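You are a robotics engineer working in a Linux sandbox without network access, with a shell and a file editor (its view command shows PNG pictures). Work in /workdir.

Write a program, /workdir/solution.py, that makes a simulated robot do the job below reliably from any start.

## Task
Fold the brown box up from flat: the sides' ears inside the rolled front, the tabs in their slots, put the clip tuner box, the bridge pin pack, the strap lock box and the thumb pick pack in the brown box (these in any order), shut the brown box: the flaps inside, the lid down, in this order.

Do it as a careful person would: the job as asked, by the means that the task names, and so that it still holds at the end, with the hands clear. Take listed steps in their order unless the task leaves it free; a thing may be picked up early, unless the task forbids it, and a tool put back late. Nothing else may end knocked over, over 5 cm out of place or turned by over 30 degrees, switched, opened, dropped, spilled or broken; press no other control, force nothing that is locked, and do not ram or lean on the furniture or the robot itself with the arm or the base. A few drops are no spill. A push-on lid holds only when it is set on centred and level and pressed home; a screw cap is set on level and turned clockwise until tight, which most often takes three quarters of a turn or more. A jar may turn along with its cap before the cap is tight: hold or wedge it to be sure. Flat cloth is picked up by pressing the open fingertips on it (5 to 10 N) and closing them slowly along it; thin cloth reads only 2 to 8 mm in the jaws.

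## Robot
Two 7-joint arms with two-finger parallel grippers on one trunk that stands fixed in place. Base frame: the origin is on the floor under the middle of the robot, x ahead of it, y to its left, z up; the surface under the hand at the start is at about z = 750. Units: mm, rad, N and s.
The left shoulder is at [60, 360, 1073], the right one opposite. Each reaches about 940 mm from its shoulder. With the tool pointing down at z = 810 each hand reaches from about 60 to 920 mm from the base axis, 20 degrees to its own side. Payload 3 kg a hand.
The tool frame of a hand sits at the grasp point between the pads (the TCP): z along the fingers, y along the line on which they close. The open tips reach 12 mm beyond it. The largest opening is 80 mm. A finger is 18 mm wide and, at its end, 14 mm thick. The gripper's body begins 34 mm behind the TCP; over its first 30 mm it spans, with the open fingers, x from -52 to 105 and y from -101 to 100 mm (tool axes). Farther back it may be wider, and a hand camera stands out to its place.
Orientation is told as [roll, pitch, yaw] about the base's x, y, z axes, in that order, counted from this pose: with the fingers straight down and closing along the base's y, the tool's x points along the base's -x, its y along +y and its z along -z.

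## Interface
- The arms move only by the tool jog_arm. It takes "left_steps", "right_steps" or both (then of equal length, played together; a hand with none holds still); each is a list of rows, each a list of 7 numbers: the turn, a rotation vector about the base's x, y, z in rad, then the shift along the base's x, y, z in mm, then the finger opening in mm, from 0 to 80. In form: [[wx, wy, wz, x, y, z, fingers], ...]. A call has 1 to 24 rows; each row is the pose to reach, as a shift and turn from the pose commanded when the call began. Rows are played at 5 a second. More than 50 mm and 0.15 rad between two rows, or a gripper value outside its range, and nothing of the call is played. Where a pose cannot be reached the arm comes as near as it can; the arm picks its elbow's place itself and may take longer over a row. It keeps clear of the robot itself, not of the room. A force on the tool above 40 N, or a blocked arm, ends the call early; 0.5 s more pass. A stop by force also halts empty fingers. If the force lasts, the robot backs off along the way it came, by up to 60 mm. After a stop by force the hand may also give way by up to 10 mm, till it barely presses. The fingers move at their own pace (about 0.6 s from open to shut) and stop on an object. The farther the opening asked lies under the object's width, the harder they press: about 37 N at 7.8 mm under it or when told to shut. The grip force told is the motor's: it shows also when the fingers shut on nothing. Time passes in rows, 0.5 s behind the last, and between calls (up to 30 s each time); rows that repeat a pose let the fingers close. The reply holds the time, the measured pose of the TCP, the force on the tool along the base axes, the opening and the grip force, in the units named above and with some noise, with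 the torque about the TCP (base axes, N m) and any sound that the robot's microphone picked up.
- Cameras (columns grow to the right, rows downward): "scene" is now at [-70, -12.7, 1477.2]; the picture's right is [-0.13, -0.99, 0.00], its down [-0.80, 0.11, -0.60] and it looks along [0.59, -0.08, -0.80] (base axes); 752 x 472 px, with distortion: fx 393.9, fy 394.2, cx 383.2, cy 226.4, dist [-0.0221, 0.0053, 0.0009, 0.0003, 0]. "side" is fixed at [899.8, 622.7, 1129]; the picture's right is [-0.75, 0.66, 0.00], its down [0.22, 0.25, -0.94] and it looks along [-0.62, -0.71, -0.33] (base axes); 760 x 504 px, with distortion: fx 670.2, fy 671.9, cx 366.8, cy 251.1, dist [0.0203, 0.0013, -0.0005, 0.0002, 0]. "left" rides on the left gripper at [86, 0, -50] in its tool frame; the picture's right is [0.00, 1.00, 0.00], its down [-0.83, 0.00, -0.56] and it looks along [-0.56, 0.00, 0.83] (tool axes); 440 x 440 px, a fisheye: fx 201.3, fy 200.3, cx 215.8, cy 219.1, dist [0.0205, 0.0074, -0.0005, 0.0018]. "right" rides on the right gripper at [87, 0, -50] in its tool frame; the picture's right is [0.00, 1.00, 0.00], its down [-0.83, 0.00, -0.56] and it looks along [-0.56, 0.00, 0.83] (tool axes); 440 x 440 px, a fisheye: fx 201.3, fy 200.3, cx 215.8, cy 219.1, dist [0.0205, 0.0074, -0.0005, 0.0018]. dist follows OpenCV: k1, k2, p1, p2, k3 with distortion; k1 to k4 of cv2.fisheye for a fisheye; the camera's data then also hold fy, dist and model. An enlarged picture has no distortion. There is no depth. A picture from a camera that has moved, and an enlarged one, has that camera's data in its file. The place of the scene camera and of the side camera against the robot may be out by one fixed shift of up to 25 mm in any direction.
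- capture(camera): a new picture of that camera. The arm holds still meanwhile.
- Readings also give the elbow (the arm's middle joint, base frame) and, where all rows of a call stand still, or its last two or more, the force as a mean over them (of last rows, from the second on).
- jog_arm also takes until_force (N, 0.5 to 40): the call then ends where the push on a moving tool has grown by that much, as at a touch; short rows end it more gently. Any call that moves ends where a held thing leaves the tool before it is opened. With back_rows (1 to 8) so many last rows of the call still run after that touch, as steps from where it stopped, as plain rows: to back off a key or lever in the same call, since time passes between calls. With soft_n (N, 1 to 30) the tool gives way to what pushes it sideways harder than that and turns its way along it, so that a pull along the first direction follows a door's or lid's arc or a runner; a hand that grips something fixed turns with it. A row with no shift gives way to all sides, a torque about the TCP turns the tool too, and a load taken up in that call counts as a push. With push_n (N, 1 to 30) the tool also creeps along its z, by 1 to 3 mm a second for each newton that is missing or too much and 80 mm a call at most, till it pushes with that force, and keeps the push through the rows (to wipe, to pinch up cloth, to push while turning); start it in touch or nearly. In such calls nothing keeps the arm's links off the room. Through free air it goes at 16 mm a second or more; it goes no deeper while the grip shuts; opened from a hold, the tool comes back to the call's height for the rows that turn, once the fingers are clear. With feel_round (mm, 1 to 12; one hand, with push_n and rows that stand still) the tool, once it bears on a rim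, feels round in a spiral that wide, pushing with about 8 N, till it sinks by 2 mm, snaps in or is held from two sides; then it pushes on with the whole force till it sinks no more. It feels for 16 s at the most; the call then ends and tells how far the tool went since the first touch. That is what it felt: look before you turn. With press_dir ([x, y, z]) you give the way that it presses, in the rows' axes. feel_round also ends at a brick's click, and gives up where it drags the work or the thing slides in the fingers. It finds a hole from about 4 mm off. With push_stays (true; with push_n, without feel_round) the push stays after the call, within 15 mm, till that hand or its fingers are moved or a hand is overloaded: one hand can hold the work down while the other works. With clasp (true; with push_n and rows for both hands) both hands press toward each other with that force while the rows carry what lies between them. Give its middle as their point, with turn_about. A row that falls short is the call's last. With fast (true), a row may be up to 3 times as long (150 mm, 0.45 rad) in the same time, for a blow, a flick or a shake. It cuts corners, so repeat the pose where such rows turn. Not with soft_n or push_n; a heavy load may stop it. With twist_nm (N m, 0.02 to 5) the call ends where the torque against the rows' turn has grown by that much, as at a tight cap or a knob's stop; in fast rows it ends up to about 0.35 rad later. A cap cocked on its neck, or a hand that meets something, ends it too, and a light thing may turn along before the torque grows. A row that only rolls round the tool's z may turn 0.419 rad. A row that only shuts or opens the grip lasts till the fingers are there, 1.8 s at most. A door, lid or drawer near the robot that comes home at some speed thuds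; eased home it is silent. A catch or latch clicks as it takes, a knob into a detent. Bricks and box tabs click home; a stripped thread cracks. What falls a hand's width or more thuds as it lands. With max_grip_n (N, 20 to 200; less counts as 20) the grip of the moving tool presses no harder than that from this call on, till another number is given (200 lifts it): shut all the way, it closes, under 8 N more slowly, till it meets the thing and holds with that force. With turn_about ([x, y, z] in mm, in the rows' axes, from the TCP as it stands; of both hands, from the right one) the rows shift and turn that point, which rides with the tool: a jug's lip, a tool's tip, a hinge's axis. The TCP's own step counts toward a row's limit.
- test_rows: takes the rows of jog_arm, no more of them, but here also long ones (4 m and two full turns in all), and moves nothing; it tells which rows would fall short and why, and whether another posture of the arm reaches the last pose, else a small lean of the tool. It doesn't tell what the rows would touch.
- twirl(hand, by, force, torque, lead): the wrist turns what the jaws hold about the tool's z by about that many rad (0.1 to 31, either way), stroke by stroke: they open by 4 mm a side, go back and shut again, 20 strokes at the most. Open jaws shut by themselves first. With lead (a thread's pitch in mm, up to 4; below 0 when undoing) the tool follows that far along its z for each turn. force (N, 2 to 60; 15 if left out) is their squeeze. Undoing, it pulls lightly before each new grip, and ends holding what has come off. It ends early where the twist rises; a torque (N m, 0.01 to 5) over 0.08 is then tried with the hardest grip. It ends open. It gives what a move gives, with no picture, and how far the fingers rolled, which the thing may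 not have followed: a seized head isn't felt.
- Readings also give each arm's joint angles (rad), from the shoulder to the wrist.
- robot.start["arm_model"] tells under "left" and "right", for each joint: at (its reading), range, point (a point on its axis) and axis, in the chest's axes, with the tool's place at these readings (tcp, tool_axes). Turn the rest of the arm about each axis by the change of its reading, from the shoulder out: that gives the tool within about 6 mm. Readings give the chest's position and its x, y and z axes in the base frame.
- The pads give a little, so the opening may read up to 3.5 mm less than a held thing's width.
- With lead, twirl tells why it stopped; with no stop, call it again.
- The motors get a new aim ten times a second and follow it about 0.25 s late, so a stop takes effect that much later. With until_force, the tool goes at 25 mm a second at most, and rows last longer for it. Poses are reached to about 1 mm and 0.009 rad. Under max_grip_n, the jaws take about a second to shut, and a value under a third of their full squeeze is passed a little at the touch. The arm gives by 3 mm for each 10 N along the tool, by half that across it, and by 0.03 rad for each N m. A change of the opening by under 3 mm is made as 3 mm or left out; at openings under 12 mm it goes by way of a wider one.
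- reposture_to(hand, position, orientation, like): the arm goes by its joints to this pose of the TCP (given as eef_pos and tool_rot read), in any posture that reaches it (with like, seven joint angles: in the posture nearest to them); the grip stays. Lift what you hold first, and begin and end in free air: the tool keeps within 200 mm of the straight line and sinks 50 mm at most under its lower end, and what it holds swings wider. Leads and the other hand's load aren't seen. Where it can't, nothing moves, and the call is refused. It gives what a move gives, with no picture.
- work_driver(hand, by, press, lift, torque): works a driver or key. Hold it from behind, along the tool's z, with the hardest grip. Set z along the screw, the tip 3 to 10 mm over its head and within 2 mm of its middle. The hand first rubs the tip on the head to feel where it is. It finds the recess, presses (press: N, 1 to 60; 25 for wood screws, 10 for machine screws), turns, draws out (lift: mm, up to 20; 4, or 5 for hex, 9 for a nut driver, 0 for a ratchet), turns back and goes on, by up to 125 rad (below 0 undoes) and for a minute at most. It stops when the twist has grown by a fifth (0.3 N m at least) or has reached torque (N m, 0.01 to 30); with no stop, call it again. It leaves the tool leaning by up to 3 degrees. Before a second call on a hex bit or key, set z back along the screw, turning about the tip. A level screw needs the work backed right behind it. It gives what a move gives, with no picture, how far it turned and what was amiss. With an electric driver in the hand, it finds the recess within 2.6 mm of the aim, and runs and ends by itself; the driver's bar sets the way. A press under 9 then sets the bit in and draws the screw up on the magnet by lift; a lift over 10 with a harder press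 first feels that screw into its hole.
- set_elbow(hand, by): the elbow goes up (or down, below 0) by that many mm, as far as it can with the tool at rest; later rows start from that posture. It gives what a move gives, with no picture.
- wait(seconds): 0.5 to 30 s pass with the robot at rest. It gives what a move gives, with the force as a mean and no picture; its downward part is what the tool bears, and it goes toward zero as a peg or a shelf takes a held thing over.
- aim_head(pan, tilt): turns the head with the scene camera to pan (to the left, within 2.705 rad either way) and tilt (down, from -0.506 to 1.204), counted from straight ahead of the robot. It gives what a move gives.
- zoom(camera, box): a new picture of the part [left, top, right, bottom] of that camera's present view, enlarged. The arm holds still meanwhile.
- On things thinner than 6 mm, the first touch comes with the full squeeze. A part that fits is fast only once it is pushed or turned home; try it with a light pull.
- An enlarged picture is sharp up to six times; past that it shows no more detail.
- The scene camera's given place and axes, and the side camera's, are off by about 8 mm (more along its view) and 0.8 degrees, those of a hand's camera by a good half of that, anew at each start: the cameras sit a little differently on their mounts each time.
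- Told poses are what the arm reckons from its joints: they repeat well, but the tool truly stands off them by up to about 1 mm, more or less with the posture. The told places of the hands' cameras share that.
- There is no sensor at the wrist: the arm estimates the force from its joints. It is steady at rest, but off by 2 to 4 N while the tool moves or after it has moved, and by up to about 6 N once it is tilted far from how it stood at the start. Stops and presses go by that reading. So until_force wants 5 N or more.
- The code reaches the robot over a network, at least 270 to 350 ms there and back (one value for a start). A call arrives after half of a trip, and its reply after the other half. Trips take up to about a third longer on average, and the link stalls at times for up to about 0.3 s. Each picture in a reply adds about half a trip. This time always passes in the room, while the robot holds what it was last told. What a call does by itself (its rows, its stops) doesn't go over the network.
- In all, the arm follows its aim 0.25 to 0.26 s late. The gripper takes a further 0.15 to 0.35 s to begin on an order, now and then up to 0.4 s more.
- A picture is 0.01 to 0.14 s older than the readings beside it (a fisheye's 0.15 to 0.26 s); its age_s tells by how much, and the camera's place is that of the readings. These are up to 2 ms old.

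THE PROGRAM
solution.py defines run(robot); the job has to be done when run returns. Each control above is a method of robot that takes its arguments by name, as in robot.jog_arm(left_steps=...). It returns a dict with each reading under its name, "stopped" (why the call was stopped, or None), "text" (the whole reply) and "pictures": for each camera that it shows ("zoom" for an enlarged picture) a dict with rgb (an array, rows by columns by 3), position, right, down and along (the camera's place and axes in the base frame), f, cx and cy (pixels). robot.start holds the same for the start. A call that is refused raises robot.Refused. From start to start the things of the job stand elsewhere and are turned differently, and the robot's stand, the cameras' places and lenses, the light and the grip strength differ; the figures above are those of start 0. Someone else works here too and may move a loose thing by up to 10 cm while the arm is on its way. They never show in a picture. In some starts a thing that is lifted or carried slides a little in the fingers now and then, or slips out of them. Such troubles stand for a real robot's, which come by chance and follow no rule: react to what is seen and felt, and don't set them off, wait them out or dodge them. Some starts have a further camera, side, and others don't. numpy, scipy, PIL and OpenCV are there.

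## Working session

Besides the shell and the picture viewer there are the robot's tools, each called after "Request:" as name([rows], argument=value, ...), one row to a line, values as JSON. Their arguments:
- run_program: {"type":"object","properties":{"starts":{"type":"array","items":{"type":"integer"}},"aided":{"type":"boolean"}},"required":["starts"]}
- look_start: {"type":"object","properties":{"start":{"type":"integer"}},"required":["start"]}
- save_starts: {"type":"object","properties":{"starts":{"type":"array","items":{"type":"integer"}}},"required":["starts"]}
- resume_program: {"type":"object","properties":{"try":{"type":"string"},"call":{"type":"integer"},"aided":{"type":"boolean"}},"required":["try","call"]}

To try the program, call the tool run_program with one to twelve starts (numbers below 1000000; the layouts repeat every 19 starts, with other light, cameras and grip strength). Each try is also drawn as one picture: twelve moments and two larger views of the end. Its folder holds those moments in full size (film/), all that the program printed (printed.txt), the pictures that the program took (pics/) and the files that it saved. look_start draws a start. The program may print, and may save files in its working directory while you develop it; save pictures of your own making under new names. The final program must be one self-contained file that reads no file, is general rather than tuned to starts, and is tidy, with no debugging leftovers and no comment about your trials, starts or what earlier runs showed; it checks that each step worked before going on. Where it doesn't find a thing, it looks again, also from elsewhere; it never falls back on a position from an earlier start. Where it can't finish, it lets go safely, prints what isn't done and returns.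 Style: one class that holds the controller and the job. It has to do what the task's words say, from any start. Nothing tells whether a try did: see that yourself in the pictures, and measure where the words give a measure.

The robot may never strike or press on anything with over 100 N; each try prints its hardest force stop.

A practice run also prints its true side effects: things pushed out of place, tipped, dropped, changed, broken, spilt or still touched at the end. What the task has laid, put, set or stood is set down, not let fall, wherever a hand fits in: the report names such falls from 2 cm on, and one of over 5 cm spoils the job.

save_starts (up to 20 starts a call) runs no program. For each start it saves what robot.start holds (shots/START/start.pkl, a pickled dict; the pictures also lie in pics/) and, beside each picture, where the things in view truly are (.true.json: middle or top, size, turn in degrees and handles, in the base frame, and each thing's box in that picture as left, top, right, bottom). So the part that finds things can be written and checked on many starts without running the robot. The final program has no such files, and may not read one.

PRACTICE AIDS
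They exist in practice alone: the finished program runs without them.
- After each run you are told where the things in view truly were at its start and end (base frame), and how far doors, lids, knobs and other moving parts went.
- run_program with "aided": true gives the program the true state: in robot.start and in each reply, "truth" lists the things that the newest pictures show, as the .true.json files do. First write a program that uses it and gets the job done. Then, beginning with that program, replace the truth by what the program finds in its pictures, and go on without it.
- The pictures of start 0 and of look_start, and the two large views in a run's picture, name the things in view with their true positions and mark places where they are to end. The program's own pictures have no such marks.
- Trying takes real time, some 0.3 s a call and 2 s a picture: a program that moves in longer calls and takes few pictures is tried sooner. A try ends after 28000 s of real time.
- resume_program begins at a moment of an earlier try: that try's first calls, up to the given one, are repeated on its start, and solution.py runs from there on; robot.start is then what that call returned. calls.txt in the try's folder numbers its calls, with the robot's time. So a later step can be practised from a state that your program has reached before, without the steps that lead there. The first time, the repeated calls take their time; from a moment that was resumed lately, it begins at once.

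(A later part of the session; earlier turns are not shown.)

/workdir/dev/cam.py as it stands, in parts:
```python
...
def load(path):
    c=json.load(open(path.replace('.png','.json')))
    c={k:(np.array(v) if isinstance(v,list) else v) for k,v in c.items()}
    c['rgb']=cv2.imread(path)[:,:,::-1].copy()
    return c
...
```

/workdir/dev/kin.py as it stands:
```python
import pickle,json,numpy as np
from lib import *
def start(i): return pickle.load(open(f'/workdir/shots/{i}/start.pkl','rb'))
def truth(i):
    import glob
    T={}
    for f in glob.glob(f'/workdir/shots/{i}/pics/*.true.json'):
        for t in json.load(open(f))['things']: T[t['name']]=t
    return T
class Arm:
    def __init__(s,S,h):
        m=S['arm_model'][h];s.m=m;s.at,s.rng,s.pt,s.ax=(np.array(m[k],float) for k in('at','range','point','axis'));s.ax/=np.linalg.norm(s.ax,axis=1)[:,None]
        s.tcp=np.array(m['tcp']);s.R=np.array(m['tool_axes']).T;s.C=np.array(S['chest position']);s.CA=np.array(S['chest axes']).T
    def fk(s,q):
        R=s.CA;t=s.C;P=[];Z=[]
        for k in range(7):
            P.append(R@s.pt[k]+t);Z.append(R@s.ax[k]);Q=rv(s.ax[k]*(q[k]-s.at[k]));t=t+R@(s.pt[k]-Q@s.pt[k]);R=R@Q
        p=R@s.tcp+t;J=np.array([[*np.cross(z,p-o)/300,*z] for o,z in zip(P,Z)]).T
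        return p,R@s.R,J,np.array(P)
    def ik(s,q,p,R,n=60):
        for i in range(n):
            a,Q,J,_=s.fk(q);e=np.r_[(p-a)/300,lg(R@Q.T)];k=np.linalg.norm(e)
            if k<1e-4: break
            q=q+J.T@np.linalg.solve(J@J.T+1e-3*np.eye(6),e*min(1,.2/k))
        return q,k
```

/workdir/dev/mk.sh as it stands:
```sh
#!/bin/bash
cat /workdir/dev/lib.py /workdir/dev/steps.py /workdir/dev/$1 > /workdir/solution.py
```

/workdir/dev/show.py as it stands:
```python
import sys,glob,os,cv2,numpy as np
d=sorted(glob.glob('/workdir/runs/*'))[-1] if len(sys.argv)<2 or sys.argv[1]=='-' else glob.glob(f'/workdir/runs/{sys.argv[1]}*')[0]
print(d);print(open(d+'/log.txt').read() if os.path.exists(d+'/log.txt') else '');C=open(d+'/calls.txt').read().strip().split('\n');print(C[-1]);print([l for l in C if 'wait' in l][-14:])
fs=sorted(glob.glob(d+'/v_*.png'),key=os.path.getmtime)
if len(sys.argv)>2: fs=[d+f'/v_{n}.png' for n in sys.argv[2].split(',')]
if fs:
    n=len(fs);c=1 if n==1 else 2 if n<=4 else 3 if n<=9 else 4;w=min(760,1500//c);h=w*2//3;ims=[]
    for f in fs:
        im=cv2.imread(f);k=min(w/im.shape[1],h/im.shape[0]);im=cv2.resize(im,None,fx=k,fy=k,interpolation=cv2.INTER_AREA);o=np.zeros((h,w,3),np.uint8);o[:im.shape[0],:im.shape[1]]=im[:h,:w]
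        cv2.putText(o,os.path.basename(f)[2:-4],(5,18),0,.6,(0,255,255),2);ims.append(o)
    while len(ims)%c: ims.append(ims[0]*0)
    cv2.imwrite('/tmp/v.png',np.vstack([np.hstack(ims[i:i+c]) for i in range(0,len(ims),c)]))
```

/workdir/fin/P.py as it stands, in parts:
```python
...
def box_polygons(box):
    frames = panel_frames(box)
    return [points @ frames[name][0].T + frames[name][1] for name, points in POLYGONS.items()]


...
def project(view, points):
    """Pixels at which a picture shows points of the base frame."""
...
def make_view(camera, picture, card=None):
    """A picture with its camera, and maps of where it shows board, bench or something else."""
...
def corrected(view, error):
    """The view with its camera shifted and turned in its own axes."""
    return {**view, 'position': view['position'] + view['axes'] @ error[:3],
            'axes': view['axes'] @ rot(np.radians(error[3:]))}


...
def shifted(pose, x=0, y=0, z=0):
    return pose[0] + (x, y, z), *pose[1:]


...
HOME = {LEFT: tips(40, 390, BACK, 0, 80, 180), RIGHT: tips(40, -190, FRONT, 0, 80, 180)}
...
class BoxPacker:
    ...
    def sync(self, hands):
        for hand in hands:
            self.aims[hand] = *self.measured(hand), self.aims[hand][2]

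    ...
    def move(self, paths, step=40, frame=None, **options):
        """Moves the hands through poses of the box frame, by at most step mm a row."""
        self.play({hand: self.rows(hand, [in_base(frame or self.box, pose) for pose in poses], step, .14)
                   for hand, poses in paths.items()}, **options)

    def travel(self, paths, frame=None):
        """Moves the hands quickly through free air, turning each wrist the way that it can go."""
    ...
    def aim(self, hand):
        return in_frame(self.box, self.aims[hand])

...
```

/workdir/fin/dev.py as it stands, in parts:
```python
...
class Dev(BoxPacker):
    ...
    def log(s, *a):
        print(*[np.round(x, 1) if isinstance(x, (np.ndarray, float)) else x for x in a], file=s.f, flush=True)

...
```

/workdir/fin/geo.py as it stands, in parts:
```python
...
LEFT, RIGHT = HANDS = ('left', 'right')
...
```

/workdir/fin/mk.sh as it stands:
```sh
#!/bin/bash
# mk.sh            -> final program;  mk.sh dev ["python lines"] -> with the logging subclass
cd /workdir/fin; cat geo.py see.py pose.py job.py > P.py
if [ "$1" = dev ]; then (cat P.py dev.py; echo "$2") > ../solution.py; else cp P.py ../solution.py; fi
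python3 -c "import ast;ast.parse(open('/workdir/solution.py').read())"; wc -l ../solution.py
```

Request:
run_program(starts=[1,0,6], aided=true)

```text
start 1: the program ran to its end; ended at 353 s after 159 calls; force stops 1, the hardest at 40 N; side effects: none; picture: runs/061_start1/film.png
truly, at the start (base frame, mm): brown box middle [479.0, -80.0, 751.0], turned -3.0 degrees; clip tuner box middle [502.0, -350.0, 759.0], turned -58.0 degrees; brown box inside top [479.0, -78.0, 753.0], turned -3.0 degrees; bridge pin pack middle [468.0, 353.0, 758.0], turned -96.0 degrees; strap lock box middle [630.0, -351.0, 759.0], turned -79.0 degrees; thumb pick pack middle [622.0, 331.0, 758.0], turned -98.0 degrees; brown box lid flap middle [496.0, 255.0, 751.0], turned to 0.0 degrees (shut 90.0, open 0.0); brown box lid middle [490.0, 148.0, 751.0], turned to 0.0 degrees (shut 90.0, open 0.0); brown box left lid wing middle [407.0, 156.0, 751.0], turned to 0.0 degrees (shut 90.0, open 0.0); brown box right lid wing middle [575.0, 147.0, 751.0], turned to 0.0 degrees (shut 90.0, open 0.0); brown box inner wall middle [470.0, -253.0, 751.0], turned to 0.0 degrees (shut 90.0, open 0.0); brown box wall top middle [472.0, -225.0, 751.0], turned to -0.0 degrees (shut 90.0, open 0.0); brown box front wall middle [473.0, -197.0, 751.0], turned to -0.0 degrees (shut 90.0, open 0.0); brown box back wall middle [485.0, 37.0, 751.0], turned to -0.0 degrees (shut 90.0, open 0.0); cross screwdriver middle [695.0, 220.0, 765.0], turned -97.0 degrees; brown box left front ear middle [379.0, -193.0, 751.0], turned to -0.0 degrees (shut 90.0, open 0.0)
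truly, at the end (base frame, mm): brown box middle [574.0, -78.0, 751.0], turned 9.0 degrees; clip tuner box middle [436.0, -364.0, 759.0], turned -180.0 degrees; brown box inside top [574.0, -76.0, 753.0], turned 9.0 degrees; bridge pin pack middle [468.0, 353.0, 758.0], turned -96.0 degrees; strap lock box middle [630.0, -351.0, 759.0], turned -79.0 degrees; thumb pick pack middle [622.0, 331.0, 758.0], turned -98.0 degrees; brown box inner wall middle [602.0, -249.0, 752.0], turned to 0.0 degrees (shut 90.0, open 0.0); brown box wall top middle [598.0, -221.0, 752.0], turned to 0.0 degrees (shut 90.0, open 0.0); brown box left front ear middle [520.0, -206.0, 776.0], turned to -0.5 degrees (shut 90.0, open 0.0); brown box right front ear middle [678.0, -180.0, 770.0], turned to 0.1 degrees (shut 90.0, open 0.0); brown box front wall middle [593.0, -193.0, 752.0], turned to 0.0 degrees (shut 90.0, open 0.0); cross screwdriver middle [695.0, 220.0, 765.0], turned -97.0 degrees; rusty stripped screw middle [709.0, 369.0, 753.0], turned 39.0 degrees; brown box lid flap middle [520.0, 253.0, 753.0], turned to 0.2 degrees (shut 90.0, open 0.0); brown box right lid wing middle [601.0, 161.0, 773.0], turned to 86.4 degrees (shut 90.0, open 0.0); guitar pick middle [719.0, 436.0, 752.0], turned -60.0 degrees
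truly, parts that move: brown box lid flap turns from 90 (shut) to 0 (open) degrees: 0 at the start, 0 to 0.2 on the way, 0.2 at the end; brown box lid turns from 90 (shut) to 0 (open) degrees: 0 at the start, -1.9 to 8 on the way, -1.9 at the end; brown box left lid wing turns from 90 (shut) to 0 (open) degrees: 0 at the start, -0.1 to 159.6 on the way, 91 at the end; brown box right lid wing turns from 90 (shut) to 0 (open) degrees: 0 at the start, -0.1 to 159.3 on the way, 86.4 at the end; brown box inner wall turns from 90 (shut) to 0 (open) degrees: 0 at the start, 0 to 0 on the way, 0 at the end; brown box wall top turns from 90 (shut) to 0 (open) degrees: -0 at the start, -0 to -0 on the way, 0 at the end; brown box front wall turns from 90 (shut) to 0 (open) degrees: -0 at the start, -0 to 1.2 on the way, 0 at the end; brown box back wall turns from 90 (shut) to 0 (open) degrees: -0 at the start, -0 to 19.3 on the way, 1.8 at the end
Trouble while trying to bring the blank to the bench's edge: stopped in row 5 (right hand): the force on the tool passed its limit at 40 N (the readings are from after the stop); the commanded pose is now the measured one
Trouble while trying to fold the near side and far side: out of reach
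Trouble while trying to fold the near side and far side: out of reach
Trouble while trying to fold the near side and far side: out of reach
Not done: folding the box up, packing the goods, shutting the box (could not fold the near side and far side).

start 0: the program ran to its end; ended at 294 s after 132 calls; force stops 0; side effects: none; picture: runs/061_start0/film.png
truly, at the start (base frame, mm): brown box middle [470.0, -182.0, 751.0], turned 3.0 degrees; clip tuner box middle [413.0, -466.0, 759.0], turned -106.0 degrees; brown box inside top [470.0, -181.0, 753.0], turned 3.0 degrees; bridge pin pack middle [383.0, 216.0, 758.0], turned -86.0 degrees; strap lock box middle [568.0, -462.0, 759.0], turned 48.0 degrees; thumb pick pack middle [511.0, 246.0, 758.0], turned -52.0 degrees; brown box inner wall middle [480.0, -355.0, 751.0], turned to 0.0 degrees (shut 90.0, open 0.0); brown box wall top middle [478.0, -327.0, 751.0], turned to -0.0 degrees (shut 90.0, open 0.0); brown box right front ear middle [571.0, -294.0, 751.0], turned to -0.0 degrees (shut 90.0, open 0.0); brown box front wall middle [477.0, -299.0, 751.0], turned to -0.0 degrees (shut 90.0, open 0.0); cross screwdriver middle [645.0, 120.0, 765.0], turned -97.0 degrees; brown box left front ear middle [383.0, -305.0, 751.0], turned to -0.0 degrees (shut 90.0, open 0.0); largest hex key middle [727.0, 130.0, 765.0], turned to -0.0 degrees (shut 0.0, open 180.0); microfibre cloth middle [737.0, -402.0, 753.0], its own corners [[602.0, -290.0, 753.0], [623.0, -528.0, 754.0], [864.0, -509.0, 753.0], [843.0, -271.0, 753.0]], 100% lying open; second hex key middle [733.0, 136.0, 765.0], turned to -0.0 degrees (shut 0.0, open 180.0); third hex key middle [737.0, 141.0, 765.0], turned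 to -0.0 degrees (shut 0.0, open 180.0)
truly, at the end (base frame, mm): brown box middle [438.0, -189.0, 751.0], turned 4.0 degrees; clip tuner box middle [413.0, -466.0, 759.0], turned -106.0 degrees; brown box inside top [438.0, -188.0, 753.0], turned 4.0 degrees; bridge pin pack middle [442.0, 267.0, 758.0], turned -88.0 degrees; strap lock box middle [568.0, -462.0, 759.0], turned 48.0 degrees; thumb pick pack middle [576.0, 268.0, 758.0], turned -88.0 degrees; brown box left front ear middle [359.0, -312.0, 768.0], turned to 0.0 degrees (shut 90.0, open 0.0); brown box left side middle [351.0, -195.0, 769.0], turned to 42.7 degrees (shut 90.0, open 0.0); brown box front wall middle [446.0, -306.0, 752.0], turned to 0.2 degrees (shut 90.0, open 0.0); brown box right lid wing middle [488.0, 46.0, 771.0], turned to 87.0 degrees (shut 90.0, open 0.0); brown box wall top middle [448.0, -334.0, 752.0], turned to -0.0 degrees (shut 90.0, open 0.0); brown box inner wall middle [450.0, -362.0, 752.0], turned to 0.0 degrees (shut 90.0, open 0.0); brown box lid flap middle [416.0, 145.0, 752.0], turned to 0.2 degrees (shut 90.0, open 0.0); brown box lid middle [423.0, 38.0, 752.0], turned to -0.6 degrees (shut 90.0, open 0.0); brown box right front ear middle [532.0, -301.0, 770.0], turned to 0.1 degrees (shut 90.0, open 0.0); brown box right side middle [524.0, -184.0, 770.0], turned to 46.7 degrees (shut 90.0, open 0.0)
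truly, parts that move: brown box inner wall turns from 90 (shut) to 0 (open) degrees: 0 at the start, 0 to 0.1 on the way, 0 at the end; brown box wall top turns from 90 (shut) to 0 (open) degrees: -0 at the start, -0 to -0 on the way, -0 at the end; brown box right front ear turns from 90 (shut) to 0 (open) degrees: -0 at the start, -0 to 0.1 on the way, 0.1 at the end; brown box front wall turns from 90 (shut) to 0 (open) degrees: -0 at the start, -0 to 1.3 on the way, 0.2 at the end; brown box left front ear turns from 90 (shut) to 0 (open) degrees: -0 at the start, -0 to -0 on the way, 0 at the end; largest hex key turns from 0 (shut) to 180 (open) degrees: -0 at the start, -0 to -0 on the way, -0 at the end; second hex key turns from 0 (shut) to 180 (open) degrees: -0 at the start, -0 to -0 on the way, -0 at the end; third hex key turns from 0 (shut) to 180 (open) degrees: -0 at the start, -0 to -0 on the way, -0 at the end
Trouble while trying to fold the near side and far side: out of reach
Not done: folding the box up, packing the goods, shutting the box (out of reach).

start 6: the program ran to its end; ended at 70 s after 30 calls; force stops 0; side effects: none; picture: runs/061_start6/film.png
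truly, at the start (base frame, mm): brown box middle [448.0, -22.0, 751.0], turned 26.0 degrees; clip tuner box middle [370.0, -266.0, 759.0], turned -83.0 degrees; brown box inside top [447.0, -20.0, 753.0], turned 26.0 degrees; bridge pin pack middle [451.0, 413.0, 758.0], turned -79.0 degrees; strap lock box middle [536.0, -332.0, 759.0], turned -94.0 degrees; thumb pick pack middle [565.0, 379.0, 758.0], turned 85.0 degrees; brown box inner wall middle [523.0, -178.0, 751.0], turned to 0.0 degrees (shut 90.0, open 0.0); cross screwdriver middle [645.0, 270.0, 765.0], turned -97.0 degrees; brown box wall top middle [511.0, -152.0, 751.0], turned to -0.0 degrees (shut 90.0, open 0.0); brown box right lid wing middle [423.0, 224.0, 751.0], turned to 0.0 degrees (shut 90.0, open 0.0); brown box front wall middle [499.0, -127.0, 751.0], turned to -0.0 degrees (shut 90.0, open 0.0); brown box left front ear middle [414.0, -168.0, 751.0], turned to -0.0 degrees (shut 90.0, open 0.0); brown box right back ear middle [482.0, 124.0, 751.0], turned to 0.0 degrees (shut 90.0, open 0.0); brown box right front ear middle [584.0, -87.0, 751.0], turned to -0.0 degrees (shut 90.0, open 0.0); largest hex key middle [726.0, 281.0, 765.0], turned to -0.0 degrees (shut 0.0, open 180.0); second hex key middle [732.0, 286.0, 765.0], turned to -0.0 degrees (shut 0.0, open 180.0)
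truly, at the end (base frame, mm): brown box middle [448.0, -22.0, 751.0], turned 26.0 degrees; clip tuner box middle [440.0, -321.0, 759.0], turned -180.0 degrees; brown box inside top [447.0, -20.0, 753.0], turned 26.0 degrees; bridge pin pack middle [451.0, 413.0, 758.0], turned -79.0 degrees; strap lock box middle [536.0, -332.0, 759.0], turned -94.0 degrees; thumb pick pack middle [565.0, 379.0, 758.0], turned 85.0 degrees; brown box right front ear middle [584.0, -87.0, 751.0], turned to -0.0 degrees (shut 90.0, open 0.0); brown box inner wall middle [523.0, -178.0, 751.0], turned to 0.0 degrees (shut 90.0, open 0.0); brown box wall top middle [511.0, -152.0, 751.0], turned to -0.0 degrees (shut 90.0, open 0.0); brown box front wall middle [499.0, -127.0, 751.0], turned to -0.0 degrees (shut 90.0, open 0.0); marker pen middle [635.0, -10.0, 759.0], turned -99.0 degrees; brown box lid flap middle [303.0, 280.0, 751.0], turned to 0.0 degrees (shut 90.0, open 0.0); brown box right side middle [533.0, 19.0, 751.0], turned to -0.0 degrees (shut 90.0, open 0.0); microfibre cloth middle [737.0, -252.0, 753.0], its own corners [[602.0, -140.0, 753.0], [623.0, -378.0, 754.0], [864.0, -359.0, 753.0], [843.0, -121.0, 753.0]], 100% lying open; felt oiling block middle [712.0, 30.0, 763.0], turned 18.0 degrees; brown box left front ear middle [414.0, -168.0, 751.0], turned to -0.0 degrees (shut 90.0, open 0.0)
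truly, parts that move: brown box inner wall turns from 90 (shut) to 0 (open) degrees: 0 at the start, 0 to 0 on the way, 0 at the end; brown box wall top turns from 90 (shut) to 0 (open) degrees: -0 at the start, -0 to -0 on the way, -0 at the end; brown box right lid wing turns from 90 (shut) to 0 (open) degrees: 0 at the start, 0 to 0 on the way, 0 at the end; brown box front wall turns from 90 (shut) to 0 (open) degrees: -0 at the start, -0 to -0 on the way, -0 at the end; brown box left front ear turns from 90 (shut) to 0 (open) degrees: -0 at the start, -0 to -0 on the way, -0 at the end; brown box right back ear turns from 90 (shut) to 0 (open) degrees: 0 at the start, 0 to 0 on the way, 0 at the end; brown box right front ear turns from 90 (shut) to 0 (open) degrees: -0 at the start, -0 to -0 on the way, -0 at the end; largest hex key turns from 0 (shut) to 180 (open) degrees: -0 at the start, -0 to -0 on the way, -0 at the end
Trouble while trying to bring the blank to the bench's edge: out of reach
Not done: folding the box up, packing the goods, shutting the box (out of reach).
```

```bash
cd /workdir/fin; python3 show.py 61
```

```text
== 061_start0
 13.1 at(153,-182,3.2) err(0.4,0.3,0.4) q0.99 F3,1
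  edge 317.1 0.1 work(430,-163) 4
MARK #9 survey
  park bpp at(-2,450,-3)
  spot bpp True 130 0.83 at(-64,402,90) err(0.0,-0.2,-1.0) 
 49.6 at(153,-182,3.2) moved(0,0,-0.1) err(0.7,0.4,0.3) q0.96 F4,1
  park tpp at(132,443,-3)
  spot tpp True 130 0.84 at(64,425,123) err(-0.9,0.2,-2.0) 
 75.5 at(153,-182,3.2) moved(-0,-0,0.0) err(0.6,0.4,0.3) q0.97 F5,1
 94.0 at(95,-185,-0.1) moved(3,-1,-0.1) err(0.9,1.1,0.1) q0.96 F8,12 #45 bring the blank to the
 119.6 at(99,-186,0.2) moved(3,-1,0.2) err(1.2,0.8,0.3) ns=36 q0.98 F20,7 #55 near side 44
 136.6 at(107,-185,0.9) moved(-6,1,0.7) err(0.8,0.6,0.0) q0.97 F3,2 #63 push the blank back
 162.0 at(107,-186,0.5) moved(-0,-0,-0.4) err(0.8,0.4,-0.4) fs=16/16 q0.91 F16,7 #74 far side 16
 186.5 at(106,-185,0.6) moved(-1,1,0.1) err(0.9,1.0,-0.3) fs=47/47 q0.96 F6,24 #85 far side 50
 210.1 at(117,-188,2.7) moved(10,-3,2.2) err(0.3,0.8,-0.2) fw=14/15 q0.97 F18,6 #96 far wing 18
 233.8 at(117,-188,3.0) moved(0,-0,0.3) err(0.7,0.6,0.2) nw=17 q0.98 F32,6 #107 near wing 18
 273.5 at(121,-189,3.6) moved(4,-1,0.6) err(0.8,0.2,-0.2) fw=88/87 nw=86 q0.97 F25,25 #123 near wing and
  ! 285.1 fold:951 right hand out of reach, approached as far as the arm can: row 3 (row 3: joint 4, 6 at its end (1 is at the shoulder); short by 19.0 mm and 0.017 rad)
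     l[26 39 28] w79.7 F[ 2 -1  2] q[ 0.5  0.9  0.4  1.6 -0.1  0.9 -2.2] r[-130   -7   55] w39.7 F[-1  1  1] q[ 0.1  0.3  0.8  3.   1.  -0.6 -0.2]
  TROUBLE out of reach
     l[26 39 28] w79.7 F[ 2 -1  2] q[ 0.5  0.9  0.4  1.6 -0.1  0.9 -2.2] r[-130   -7   55] w39.7 F[-1  1  1] q[ 0.1  0.3  0.8  3.   1.  -0.6 -0.2]
  shot 1 trouble fr=0 to=-0 ba=0 fs=47 ffe=0 fbe=1 ns=43 nfe=0 nbe=1 [-1. -0.  1.] 0.0
  ! 291.8 go_home:671 right hand out of reach, approached as far as the arm can: row 2 (row 2: joint 5, 6 at its end (1 is at the shoulder); short by 5.0 mm and 0.017 rad)
     l[ 70 297 167] w79.7 F[0 0 0] q[ 0.2  0.1  0.3  2.4 -0.   0.6 -1.8] r[-78 -77 138] w39.7 F[-1  1  0] q[-0.5  0.2  0.9  2.4  2.8 -0.6 -2.6]
  ! 293.3 let_go:685 right hand out of reach, approached as far as the arm can: row 1 (row 1: joint 5, 6 at its end (1 is at the shoulder); short by 12.0 mm and 0.0 rad)
     l[ 69 297 181] w79.7 F[-1 -1  1] q[ 0.2  0.1  0.3  2.4 -0.   0.7 -1.8] r[-79 -77 140] w79.7 F[1 0 0] q[-0.5  0.2  0.9  2.4  2.9 -0.6 -2.6]
  shot 2 end fr=0 to=-0 in=0 li=-1 fl=0 fs=47 fw=87 ffe=0 ns=43 nfe=0 [-1. -0.  1.] 0.0
END 293.3 52
== 061_start1
  reposture right
 14.0 at(111,-79,-3.0) err(0.6,0.6,0.1) q0.96 F2,1
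  edge 368.6 0.1 work(474,-79) 4
MARK #10 survey
  park ctb at(-31,-287,3)
  spot ctb True 130 0.88 at(36,-269,124) err(-0.5,0.5,-0.5) 
 50.9 at(111,-79,-3.0) moved(0,0,0.0) err(0.7,0.6,0.1) q0.97 F3,3
  spot ctb False 300 0.31 None None 
  ! 58.8 skim:853 stopped in row 5 (right hand): the force on the tool passed its limit at 40 N (the reading
     l[ 80 336  13] w0.0 F[ 2  0 -1] q[ 0.2  0.5  0.   2.3 -0.   0.3 -1.4] r[  89 -168   12] w0.0 F[ 1 -1  3] q[-0.1  0.5  0.3  2.3 -0.4  0.4 -1. ]
  TROUBLE stopped in row 5 (right hand): the force on the tool passed its limit at 40 N (t
     l[ 80 336  13] w0.0 F[ 2  0 -1] q[ 0.2  0.5  0.   2.3 -0.   0.3 -1.4] r[  89 -168   12] w0.0 F[ 1 -1  3] q[-0.1  0.5  0.3  2.3 -0.4  0.4 -1. ]
  shot 1 trouble fr=-0 to=-0 in=0 li=0 fl=0 fs=-0 fw=0 ffe=-0 nfe=-0 [-1. -1.  1.] 0.0
 64.9 at(111,-80,-3.0) moved(-0,-0,-0.0) err(0.3,0.5,0.1) q0.95 F3,3
  spot ctb False 300 0.35 None None 
 82.1 at(95,-81,-0.1) moved(3,-2,-0.1) err(0.9,0.7,-0.1) q0.95 F6,8 #41 bring the blank to the
  spot ctb False 300 0.38 None None 
 106.2 at(99,-83,0.2) moved(4,-1,0.4) err(0.4,0.4,0.3) ns=36 q0.97 F23,4 #51 near side 44 #52 push the blank back
  spot ctb False 300 0.38 None None 
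 133.0 at(100,-83,0.0) moved(1,-0,-0.2) err(1.2,0.3,0.1) fs=17/16 q0.84 F19,5 #63 far side 16
  spot ctb False 300 0.37 None None 
 157.4 at(98,-83,-0.0) moved(-1,0,-0.1) err(-0.2,0.4,0.0) fs=48/48 q0.94 F6,22 #74 far side 50
  spot ctb False 300 0.35 None None 
 183.5 at(106,-86,1.5) moved(8,-3,1.6) err(-0.4,0.4,-0.4) fw=17/16 q0.95 F18,4 #85 far wing 18
  spot ctb False 300 0.36 None None 
 209.2 at(106,-86,1.9) moved(0,-0,0.3) err(-0.0,0.2,-0.1) nw=18 q0.95 F29,4 #96 near wing 18
  spot ctb False 300 0.36 None None 
  reposture right
 250.2 at(111,-85,2.7) moved(4,0,0.8) err(0.4,0.6,-0.3) fw=86/86 nw=59/86 q0.94 F22,19
  spot ctb False 300 0.37 None None 
  reposture right
 278.9 at(112,-86,2.7) moved(2,-0,0.0) err(0.1,0.3,-0.2) fw=86/86 nw=91/91 q0.96 F24,6 #124 near wing and
  spot ctb False 300 0.36 None None 
  ! 294.3 fold:952 right hand out of reach, approached as far as the arm can: row 11 (row 11: the arm would meet the other arm; short by 8.0 mm and 0.0 rad)
     l[28 37 17] w79.9 F[ 1  1 18] q[ 0.5  0.7  0.2  1.8  0.   0.8 -2.4] r[-53  -7  38] w39.6 F[-6 -1  3] q[-1.8 -0.5  2.5  2.7 -0.2 -0.2  0.9]
  TROUBLE out of reach
     l[28 37 17] w79.9 F[ 1  1 18] q[ 0.5  0.7  0.2  1.8  0.   0.8 -2.4] r[-53  -7  38] w39.6 F[-6 -1  3] q[-1.8 -0.5  2.5  2.7 -0.2 -0.2  0.9]
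  shot 2 trouble fr=0 to=0 ba=1 fs=48 ffe=0 fbe=1 ns=135 nfe=-1 nbe=-1 [ 3. -2.  1.] 0.0
  reposture right
 304.9 at(145,-86,4.4) moved(32,-2,1.7) err(-0.6,1.1,-0.5) fs=48 ns=72 q0.96 F21,6
  spot ctb False 300 0.42 None None 
  ! 317.8 fold:952 right hand out of reach, approached as far as the arm can: row 8 (row 8: the arm would meet the other arm; short by 4.0 mm and 0.0 rad)
     l[27 37 17] w79.9 F[ 0  1 16] q[ 0.5  0.8  0.2  1.7  0.   0.9 -2.4] r[-56  -8  40] w39.9 F[-5 -2  2] q[ 0.1  0.4  0.4  2.4 -1.7  0.3  1.9]
  TROUBLE out of reach
     l[27 37 17] w79.9 F[ 0  1 16] q[ 0.5  0.8  0.2  1.7  0.   0.9 -2.4] r[-56  -8  40] w39.9 F[-5 -2  2] q[ 0.1  0.4  0.4  2.4 -1.7  0.3  1.9]
  shot 3 trouble fr=-0 to=0 ba=2 fs=48 ffe=0 fbe=1 ns=131 nfe=-1 nbe=-2 [ 3. -2.  1.] 0.0
 324.9 at(175,-81,9.0) moved(31,3,4.6) err(0.2,0.3,0.1) fs=49 ns=73 q0.95 F19,6
  ! 338.4 fold:952 right hand out of reach, approached as far as the arm can: row 9 (row 9: the arm would meet the other arm; short by 5.0 mm and 0.0 rad)
     l[28 36 17] w79.9 F[ 2  1 16] q[ 0.5  0.8  0.2  1.6  0.   0.9 -2.4] r[-50  -8  37] w39.6 F[-8 -3  4] q[ 0.2  0.5  0.2  2.3 -1.6  0.2  1.8]
  TROUBLE out of reach
     l[28 36 17] w79.9 F[ 2  1 16] q[ 0.5  0.8  0.2  1.6  0.   0.9 -2.4] r[-50  -8  37] w39.6 F[-8 -3  4] q[ 0.2  0.5  0.2  2.3 -1.6  0.2  1.8]
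  shot 4 trouble fr=0 to=0 ba=2 fs=48 ffe=0 fbe=1 ns=138 nfe=-8 nbe=-8 [ 4. -2.  1.] 1.0
 345.6 at(205,-78,9.1) moved(30,-2,0.1) err(-0.2,0.2,0.2) fs=48 ns=79/78 q0.92 F20,10
  shot 5 end fr=0 to=0 in=0 fl=0 fw=86 ffe=0 nfe=-0 [ 0. -0.  1.] 0.0
END 352.2 57
== 061_start6
  reposture right
 15.0 at(131,-22,25.2) err(-0.2,0.6,-0.4) q0.92 F2,2
  edge 316.5 0.3 work(430,-30) 4
MARK #10 survey
  park ctb at(-134,-269,-25)
  spot ctb True 130 0.82 at(-175,-184,70) err(-0.3,2.8,-1.0) 
 53.0 at(131,-22,25.3) moved(0,-0,0.0) err(-0.1,0.5,-0.4) q0.88 F3,3
  spot ctb False 300 0.47 None None 
  ! 62.0 skim:852 left hand out of reach, approached as far as the arm can: row 3 (row 3: joint 4 at its end (1 is at the shoulder); short by 19.0 mm and 0.035 rad)
     l[  8 336 109] w0.0 F[-2  0  1] q[-0.7 -1.3  1.5  3.   1.5  1.3 -1.8] r[  90 -168   72] w0.0 F[ 1  3 -2] q[-0.2  0.6  0.6  2.  -0.6  0.7 -1.2]
  TROUBLE out of reach
     l[  8 336 109] w0.0 F[-2  0  1] q[-0.7 -1.3  1.5  3.   1.5  1.3 -1.8] r[  90 -168   72] w0.0 F[ 1  3 -2] q[-0.2  0.6  0.6  2.  -0.6  0.7 -1.2]
  shot 1 trouble fr=-0 to=-0 in=0 li=-0 fl=0 fs=-0 fw=0 ffe=-0 nw=0 [ 0. -0.  1.] 0.0
  ! 65.7 go_home:670 left hand out of reach, approached as far as the arm can: row 3 (row 3: the arm would meet the robot's body; short by 35.0 mm and 0.0 rad)
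     l[  9 345 156] w0.0 F[-1 -1  2] q[-0.7 -1.7  1.4  3.   1.4  1.7 -1.9] r[  89 -168  116] w0.0 F[2 1 0] q[-0.3  0.5  0.7  2.1 -0.5  0.7 -1.3]
  ! 68.9 go_home:670 left hand out of reach, approached as far as the arm can: row 4 (row 4: joint 2, 4 at its end (1 is at the shoulder); short by 29.0 mm and 0.0 rad)
     l[ 16 394 215] w0.0 F[ 0 -2  1] q[-0.9 -1.7  1.1  3.   1.1  1.8 -2.1] r[  90 -168  162] w0.0 F[0 2 1] q[-0.3  0.4  0.8  2.1 -0.4  0.8 -1.3]
  shot 2 end fr=-0 to=-0 in=0 fl=0 fs=-0 ffe=-0 nfe=-0 [ 0. -0.  1.] 0.0
END 68.9 24
```

```bash
cd /workdir/fin; cat > x1.py <<'E'

def run(robot):
    s = Dev(robot); s.box = dict(x=450, y=-100, yaw=0); s.edge = dict(s.box); D = []
    def rec(tag):
        D.append((tag, {h: (s.reading[h + '_joint angles'], s.aims[h], s.reading[h + '_elbow']) for h in HANDS}))
        s.log(tag, s.now, *[' '.join(f'{x:.2f}' for x in s.reading[h + '_joint angles']) + ' e' + str(np.round(s.reading[h + '_elbow'])) for h in HANDS])
    def wiggle(tag, n=2):
        P = {h: s.aim(h) for h in HANDS}
        for i in range(n):
            s.move({h: [P[h]] * 10 for h in HANDS}); rec(tag + ' still')
            s.move({h: [shifted(P[h], z=20), P[h]] * 5 for h in HANDS}); rec(tag + ' z20x5')
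        s.move({h: [shifted(P[h], x=80)] for h in HANDS}); rec(tag + ' x80')
        s.move({h: [P[h]] for h in HANDS}); rec(tag + ' back')
    s.travel({h: [HOME[h]] for h in HANDS}); rec('home'); wiggle('h', 1)
    for h in HANDS: s.reading = s.robot.set_elbow(hand=h, by=-80); s.sync(HANDS); s.log(s.reading['text'][:0]); rec('elbow')
    wiggle('e')
    for like in ({LEFT: [1.4, .9, -1.3, 2.5, 1.0, 1.1, -1.5], RIGHT: [-1.4, .9, 1.3, 2.5, -1.0, 1.1, -1]}, {LEFT: [1.5, -.9, -1.6, 2.5, -1.2, 1.1, -.5], RIGHT: [-1.5, -.9, 1.6, 2.5, 1.2, 1.1, -2]}):
        for h in HANDS:
            s.reading = s.robot.reposture_to(hand=h, position=s.reading[h + '_eef_pos'], orientation=s.reading[h + '_tool_rot'], like=like[h]); s.sync(HANDS); rec('rep')
        wiggle('r')
    pickle.dump((D, robot.start['arm_model']), open('q.pkl', 'wb'))
E
./mk.sh dev "$(cat x1.py)"; python3 - <<'E'
import pickle,numpy as np
S=pickle.load(open('/workdir/shots/0/start.pkl','rb'));import sys;sys.path.insert(0,'/workdir/dev')
from kin import *
for h in('left','right'):
    a=Arm(S,h);p,R,J,P=a.fk(np.zeros(7));print(h,np.round(p),np.round(R,2).tolist());print(np.round(P).tolist(),np.round(J[3:].T,2).tolist(),a.rng[6])
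E
```

```text
1386 ../solution.py
left [ -28.  360. 1980.] [[1.0, 0.0, -0.0], [-0.0, 1.0, -0.0], [0.0, 0.0, 1.0]]
[[60.0, 360.0, 1073.0], [60.0, 360.0, 1073.0], [60.0, 360.0, 1389.0], [143.0, 360.0, 1389.0], [60.0, 360.0, 1773.0], [60.0, 360.0, 1773.0], [-28.0, 360.0, 1880.0]] [[0.0, 0.0, -1.0], [0.0, 1.0, 0.0], [0.0, -0.0, -1.0], [0.0, 1.0, 0.0], [0.0, -0.0, -1.0], [0.0, 1.0, -0.0], [0.0, 0.0, -1.0]] [-3.64774  2.07694]
right [ -28. -360. 1980.] [[1.0, 0.0, 0.0], [-0.0, 1.0, 0.0], [-0.0, -0.0, 1.0]]
[[60.0, -360.0, 1073.0], [60.0, -360.0, 1073.0], [60.0, -360.0, 1389.0], [142.0, -360.0, 1389.0], [60.0, -360.0, 1773.0], [60.0, -360.0, 1773.0], [-28.0, -360.0, 1880.0]] [[0.0, 0.0, 1.0], [0.0, 1.0, 0.0], [0.0, -0.0, 1.0], [0.0, 1.0, -0.0], [0.0, 0.0, 1.0], [0.0, 1.0, -0.0], [0.0, 0.0, 1.0]] [-3.64774  2.07694]
```

Request:
run_program(starts=[0], aided=true)

```text
start 0: the program ran to its end; ended at 75 s after 29 calls; force stops 0; side effects: none; picture: runs/062_start0/film.png
truly, at the start (base frame, mm): brown box middle [470.0, -182.0, 751.0], turned 3.0 degrees; clip tuner box middle [413.0, -466.0, 759.0], turned -106.0 degrees; brown box inside top [470.0, -181.0, 753.0], turned 3.0 degrees; bridge pin pack middle [383.0, 216.0, 758.0], turned -86.0 degrees; strap lock box middle [568.0, -462.0, 759.0], turned 48.0 degrees; thumb pick pack middle [511.0, 246.0, 758.0], turned -52.0 degrees; brown box inner wall middle [480.0, -355.0, 751.0], turned to 0.0 degrees (shut 90.0, open 0.0); brown box wall top middle [478.0, -327.0, 751.0], turned to -0.0 degrees (shut 90.0, open 0.0); brown box right front ear middle [571.0, -294.0, 751.0], turned to -0.0 degrees (shut 90.0, open 0.0); brown box front wall middle [477.0, -299.0, 751.0], turned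 to -0.0 degrees (shut 90.0, open 0.0); cross screwdriver middle [645.0, 120.0, 765.0], turned -97.0 degrees; brown box left front ear middle [383.0, -305.0, 751.0], turned to -0.0 degrees (shut 90.0, open 0.0); largest hex key middle [727.0, 130.0, 765.0], turned to -0.0 degrees (shut 0.0, open 180.0); microfibre cloth middle [737.0, -402.0, 753.0], its own corners [[602.0, -290.0, 753.0], [623.0, -528.0, 754.0], [864.0, -509.0, 753.0], [843.0, -271.0, 753.0]], 100% lying open; second hex key middle [733.0, 136.0, 765.0], turned to -0.0 degrees (shut 0.0, open 180.0); third hex key middle [737.0, 141.0, 765.0], turned to -0.0 degrees (shut 0.0, open 180.0)
truly, at the end (base frame, mm): brown box middle [470.0, -182.0, 751.0], turned 3.0 degrees; clip tuner box middle [413.0, -466.0, 759.0], turned -106.0 degrees; brown box inside top [470.0, -181.0, 753.0], turned 3.0 degrees; bridge pin pack middle [383.0, 216.0, 758.0], turned -86.0 degrees; strap lock box middle [568.0, -462.0, 759.0], turned 48.0 degrees; thumb pick pack middle [511.0, 246.0, 758.0], turned -52.0 degrees; brown box front wall middle [477.0, -299.0, 751.0], turned to -0.0 degrees (shut 90.0, open 0.0); brown box wall top middle [478.0, -327.0, 751.0], turned to -0.0 degrees (shut 90.0, open 0.0); brown box inner wall middle [480.0, -355.0, 751.0], turned to 0.0 degrees (shut 90.0, open 0.0); brown box right front ear middle [571.0, -294.0, 751.0], turned to -0.0 degrees (shut 90.0, open 0.0); brown box left front ear middle [383.0, -305.0, 751.0], turned to -0.0 degrees (shut 90.0, open 0.0); brown box right side middle [564.0, -177.0, 751.0], turned to -0.0 degrees (shut 90.0, open 0.0); brown box lid flap middle [450.0, 152.0, 751.0], turned to 0.0 degrees (shut 90.0, open 0.0); brown box left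 side middle [376.0, -188.0, 751.0], turned to -0.0 degrees (shut 90.0, open 0.0); marker pen middle [635.0, -160.0, 759.0], turned -99.0 degrees; guitar pick middle [669.0, 336.0, 752.0], turned -60.0 degrees
truly, parts that move: brown box inner wall turns from 90 (shut) to 0 (open) degrees: 0 at the start, 0 to 0 on the way, 0 at the end; brown box wall top turns from 90 (shut) to 0 (open) degrees: -0 at the start, -0 to -0 on the way, -0 at the end; brown box right front ear turns from 90 (shut) to 0 (open) degrees: -0 at the start, -0 to -0 on the way, -0 at the end; brown box front wall turns from 90 (shut) to 0 (open) degrees: -0 at the start, -0 to -0 on the way, -0 at the end; brown box left front ear turns from 90 (shut) to 0 (open) degrees: -0 at the start, -0 to -0 on the way, -0 at the end; largest hex key turns from 0 (shut) to 180 (open) degrees: -0 at the start, -0 to -0 on the way, -0 at the end; second hex key turns from 0 (shut) to 180 (open) degrees: -0 at the start, -0 to -0 on the way, -0 at the end; third hex key turns from 0 (shut) to 180 (open) degrees: -0 at the start, -0 to -0 on the way, -0 at the end
```

```bash
cd /workdir/fin; python3 show.py - | grep -v '^$'; python3 - <<'E'
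import pickle,cv2,numpy as np,sys
from P import *
L=pickle.load(open('/workdir/runs/061_start1/looks.pkl','rb'));l=[l for l in L if 'near wing' in l['expected'] and 'far wing' in l['expected']][0]
o=[]
for c,p in l['pics']:
    p={**p,'rgb':cv2.imdecode(p['rgb'],1)};v=corrected(make_view(c,p,l['card'][c]),l['errors'][c]);im=p['rgb'][:,:,::-1].copy()
    m=(np.dstack([v['other'],v['card'],v['wood']])*255).astype(np.uint8)
    for q in box_polygons(l['box']): cv2.polylines(m,[project(v,q).round().astype(np.int32)],True,(255,255,255))
    o.append(np.vstack([im,m]))
cv2.imwrite('/tmp/v.png',np.hstack(o))
E
```

```text
== 062_start0
home 2.0 0.09 -0.12 0.08 2.59 0.02 0.68 -1.43 e[ 102.  350. 1397.] 0.09 -0.12 0.07 2.58 0.02 0.68 -1.42 e[ 103. -350. 1397.]
h still 4.8 0.09 -0.12 0.08 2.59 0.02 0.68 -1.42 e[ 102.  350. 1397.] 0.09 -0.12 0.07 2.58 0.02 0.68 -1.42 e[ 103. -350. 1397.]
h z20x5 7.7 0.09 -0.12 0.07 2.59 0.02 0.68 -1.42 e[ 102.  350. 1397.] 0.10 -0.13 0.07 2.59 0.02 0.68 -1.42 e[ 101. -351. 1397.]
h x80 8.9 0.08 0.09 0.06 2.32 -0.01 0.74 -1.43 e[ 170.  347. 1380.] 0.08 0.09 0.05 2.32 -0.00 0.74 -1.43 e[ 170. -347. 1380.]
h back 10.3 0.09 -0.13 0.07 2.59 0.02 0.68 -1.42 e[ 101.  350. 1397.] 0.10 -0.12 0.07 2.59 0.02 0.68 -1.42 e[ 103. -350. 1397.]
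elbow 13.2 -1.24 -0.72 1.42 2.52 0.90 0.98 -2.05 e[  73.  146. 1320.] 0.10 -0.12 0.07 2.59 0.02 0.68 -1.42 e[ 102. -350. 1397.]
elbow 16.1 -1.24 -0.72 1.42 2.52 0.89 0.98 -2.05 e[  73.  147. 1320.] -1.25 -0.72 1.42 2.52 0.90 0.99 -2.05 e[  74. -145. 1319.]
e still 19.0 -1.24 -0.72 1.42 2.52 0.89 0.98 -2.05 e[  73.  147. 1320.] -1.25 -0.72 1.42 2.52 0.90 0.99 -2.05 e[  74. -145. 1319.]
e z20x5 21.8 -1.24 -0.71 1.42 2.52 0.89 0.98 -2.05 e[  74.  148. 1321.] -1.24 -0.71 1.42 2.52 0.89 0.98 -2.04 e[  74. -148. 1321.]
e still 24.6 -1.24 -0.71 1.42 2.52 0.89 0.98 -2.05 e[  73.  148. 1321.] -1.24 -0.71 1.42 2.52 0.89 0.98 -2.04 e[  74. -148. 1321.]
e z20x5 27.5 -1.24 -0.70 1.42 2.52 0.88 0.97 -2.04 e[  74.  150. 1323.] -1.24 -0.70 1.42 2.52 0.88 0.98 -2.04 e[  74. -149. 1322.]
e x80 29.1 -1.59 -0.68 1.67 2.27 0.84 0.99 -2.02 e[ 147.  157. 1313.] -1.60 -0.68 1.68 2.26 0.84 1.00 -2.01 e[ 148. -157. 1313.]
e back 30.5 -1.23 -0.69 1.41 2.52 0.87 0.96 -2.04 e[  74.  153. 1325.] -1.24 -0.69 1.42 2.52 0.88 0.96 -2.04 e[  74. -152. 1324.]
  reposture left
rep 36.7 1.94 0.60 -1.75 2.54 0.79 0.90 -1.98 e[  75.  175. 1341.] -1.24 -0.69 1.42 2.52 0.87 0.97 -2.03 e[  75. -152. 1324.]
  reposture right
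rep 40.2 1.94 0.60 -1.75 2.54 0.79 0.90 -1.98 e[  76.  175. 1342.] -1.54 0.83 1.71 2.50 -0.99 1.07 -0.70 e[ 148. -583. 1294.]
r still 43.1 1.94 0.60 -1.75 2.54 0.79 0.90 -1.98 e[  76.  175. 1342.] -1.54 0.83 1.71 2.50 -0.99 1.07 -0.71 e[ 148. -583. 1295.]
r z20x5 45.9 1.94 0.59 -1.76 2.54 0.78 0.90 -1.97 e[  76.  179. 1344.] -1.54 0.82 1.71 2.50 -0.98 1.06 -0.71 e[ 148. -581. 1297.]
r still 48.7 1.94 0.59 -1.75 2.54 0.78 0.89 -1.97 e[  77.  179. 1344.] -1.54 0.82 1.71 2.51 -0.98 1.06 -0.71 e[ 148. -581. 1297.]
r z20x5 51.6 1.94 0.59 -1.76 2.54 0.78 0.89 -1.97 e[  76.  179. 1345.] -1.55 0.81 1.71 2.51 -0.97 1.06 -0.71 e[ 147. -580. 1299.]
r x80 52.8 1.52 0.56 -1.43 2.28 0.72 0.92 -1.94 e[ 149.  186. 1335.] -1.28 0.81 1.51 2.24 -0.96 1.09 -0.78 e[ 206. -560. 1286.]
r back 54.0 1.96 0.57 -1.77 2.54 0.76 0.87 -1.96 e[  76.  185. 1348.] -1.55 0.80 1.71 2.51 -0.97 1.05 -0.72 e[ 146. -577. 1301.]
  reposture left
rep 57.5 1.60 -0.89 -1.43 2.51 -1.03 1.10 -0.68 e[ 149.  595. 1281.] -1.55 0.80 1.71 2.51 -0.97 1.05 -0.72 e[ 147. -578. 1301.]
  reposture right
rep 61.1 1.60 -0.89 -1.43 2.51 -1.03 1.10 -0.68 e[ 148.  595. 1281.] -1.27 -0.83 1.43 2.51 0.98 1.06 -2.10 e[  72. -121. 1295.]
r still 63.9 1.60 -0.89 -1.43 2.51 -1.03 1.10 -0.68 e[ 148.  595. 1281.] -1.27 -0.83 1.43 2.51 0.98 1.06 -2.10 e[  72. -121. 1295.]
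r z20x5 66.8 1.60 -0.88 -1.43 2.51 -1.03 1.10 -0.68 e[ 148.  594. 1284.] -1.27 -0.82 1.44 2.51 0.98 1.06 -2.09 e[  72. -122. 1297.]
r still 69.6 1.60 -0.88 -1.43 2.51 -1.03 1.10 -0.69 e[ 148.  594. 1284.] -1.27 -0.82 1.43 2.51 0.98 1.06 -2.09 e[  72. -122. 1297.]
r z20x5 72.5 1.60 -0.87 -1.43 2.51 -1.02 1.09 -0.69 e[ 148.  592. 1286.] -1.26 -0.81 1.43 2.51 0.96 1.05 -2.09 e[  72. -126. 1300.]
r x80 73.7 1.85 -0.87 -1.61 2.25 -1.00 1.12 -0.76 e[ 206.  572. 1275.] -1.59 -0.80 1.64 2.25 0.94 1.07 -2.06 e[ 146. -132. 1290.]
r back 74.9 1.59 -0.86 -1.43 2.51 -1.02 1.08 -0.69 e[ 146.  590. 1288.] -1.26 -0.81 1.43 2.51 0.97 1.04 -2.09 e[  71. -126. 1301.]
```

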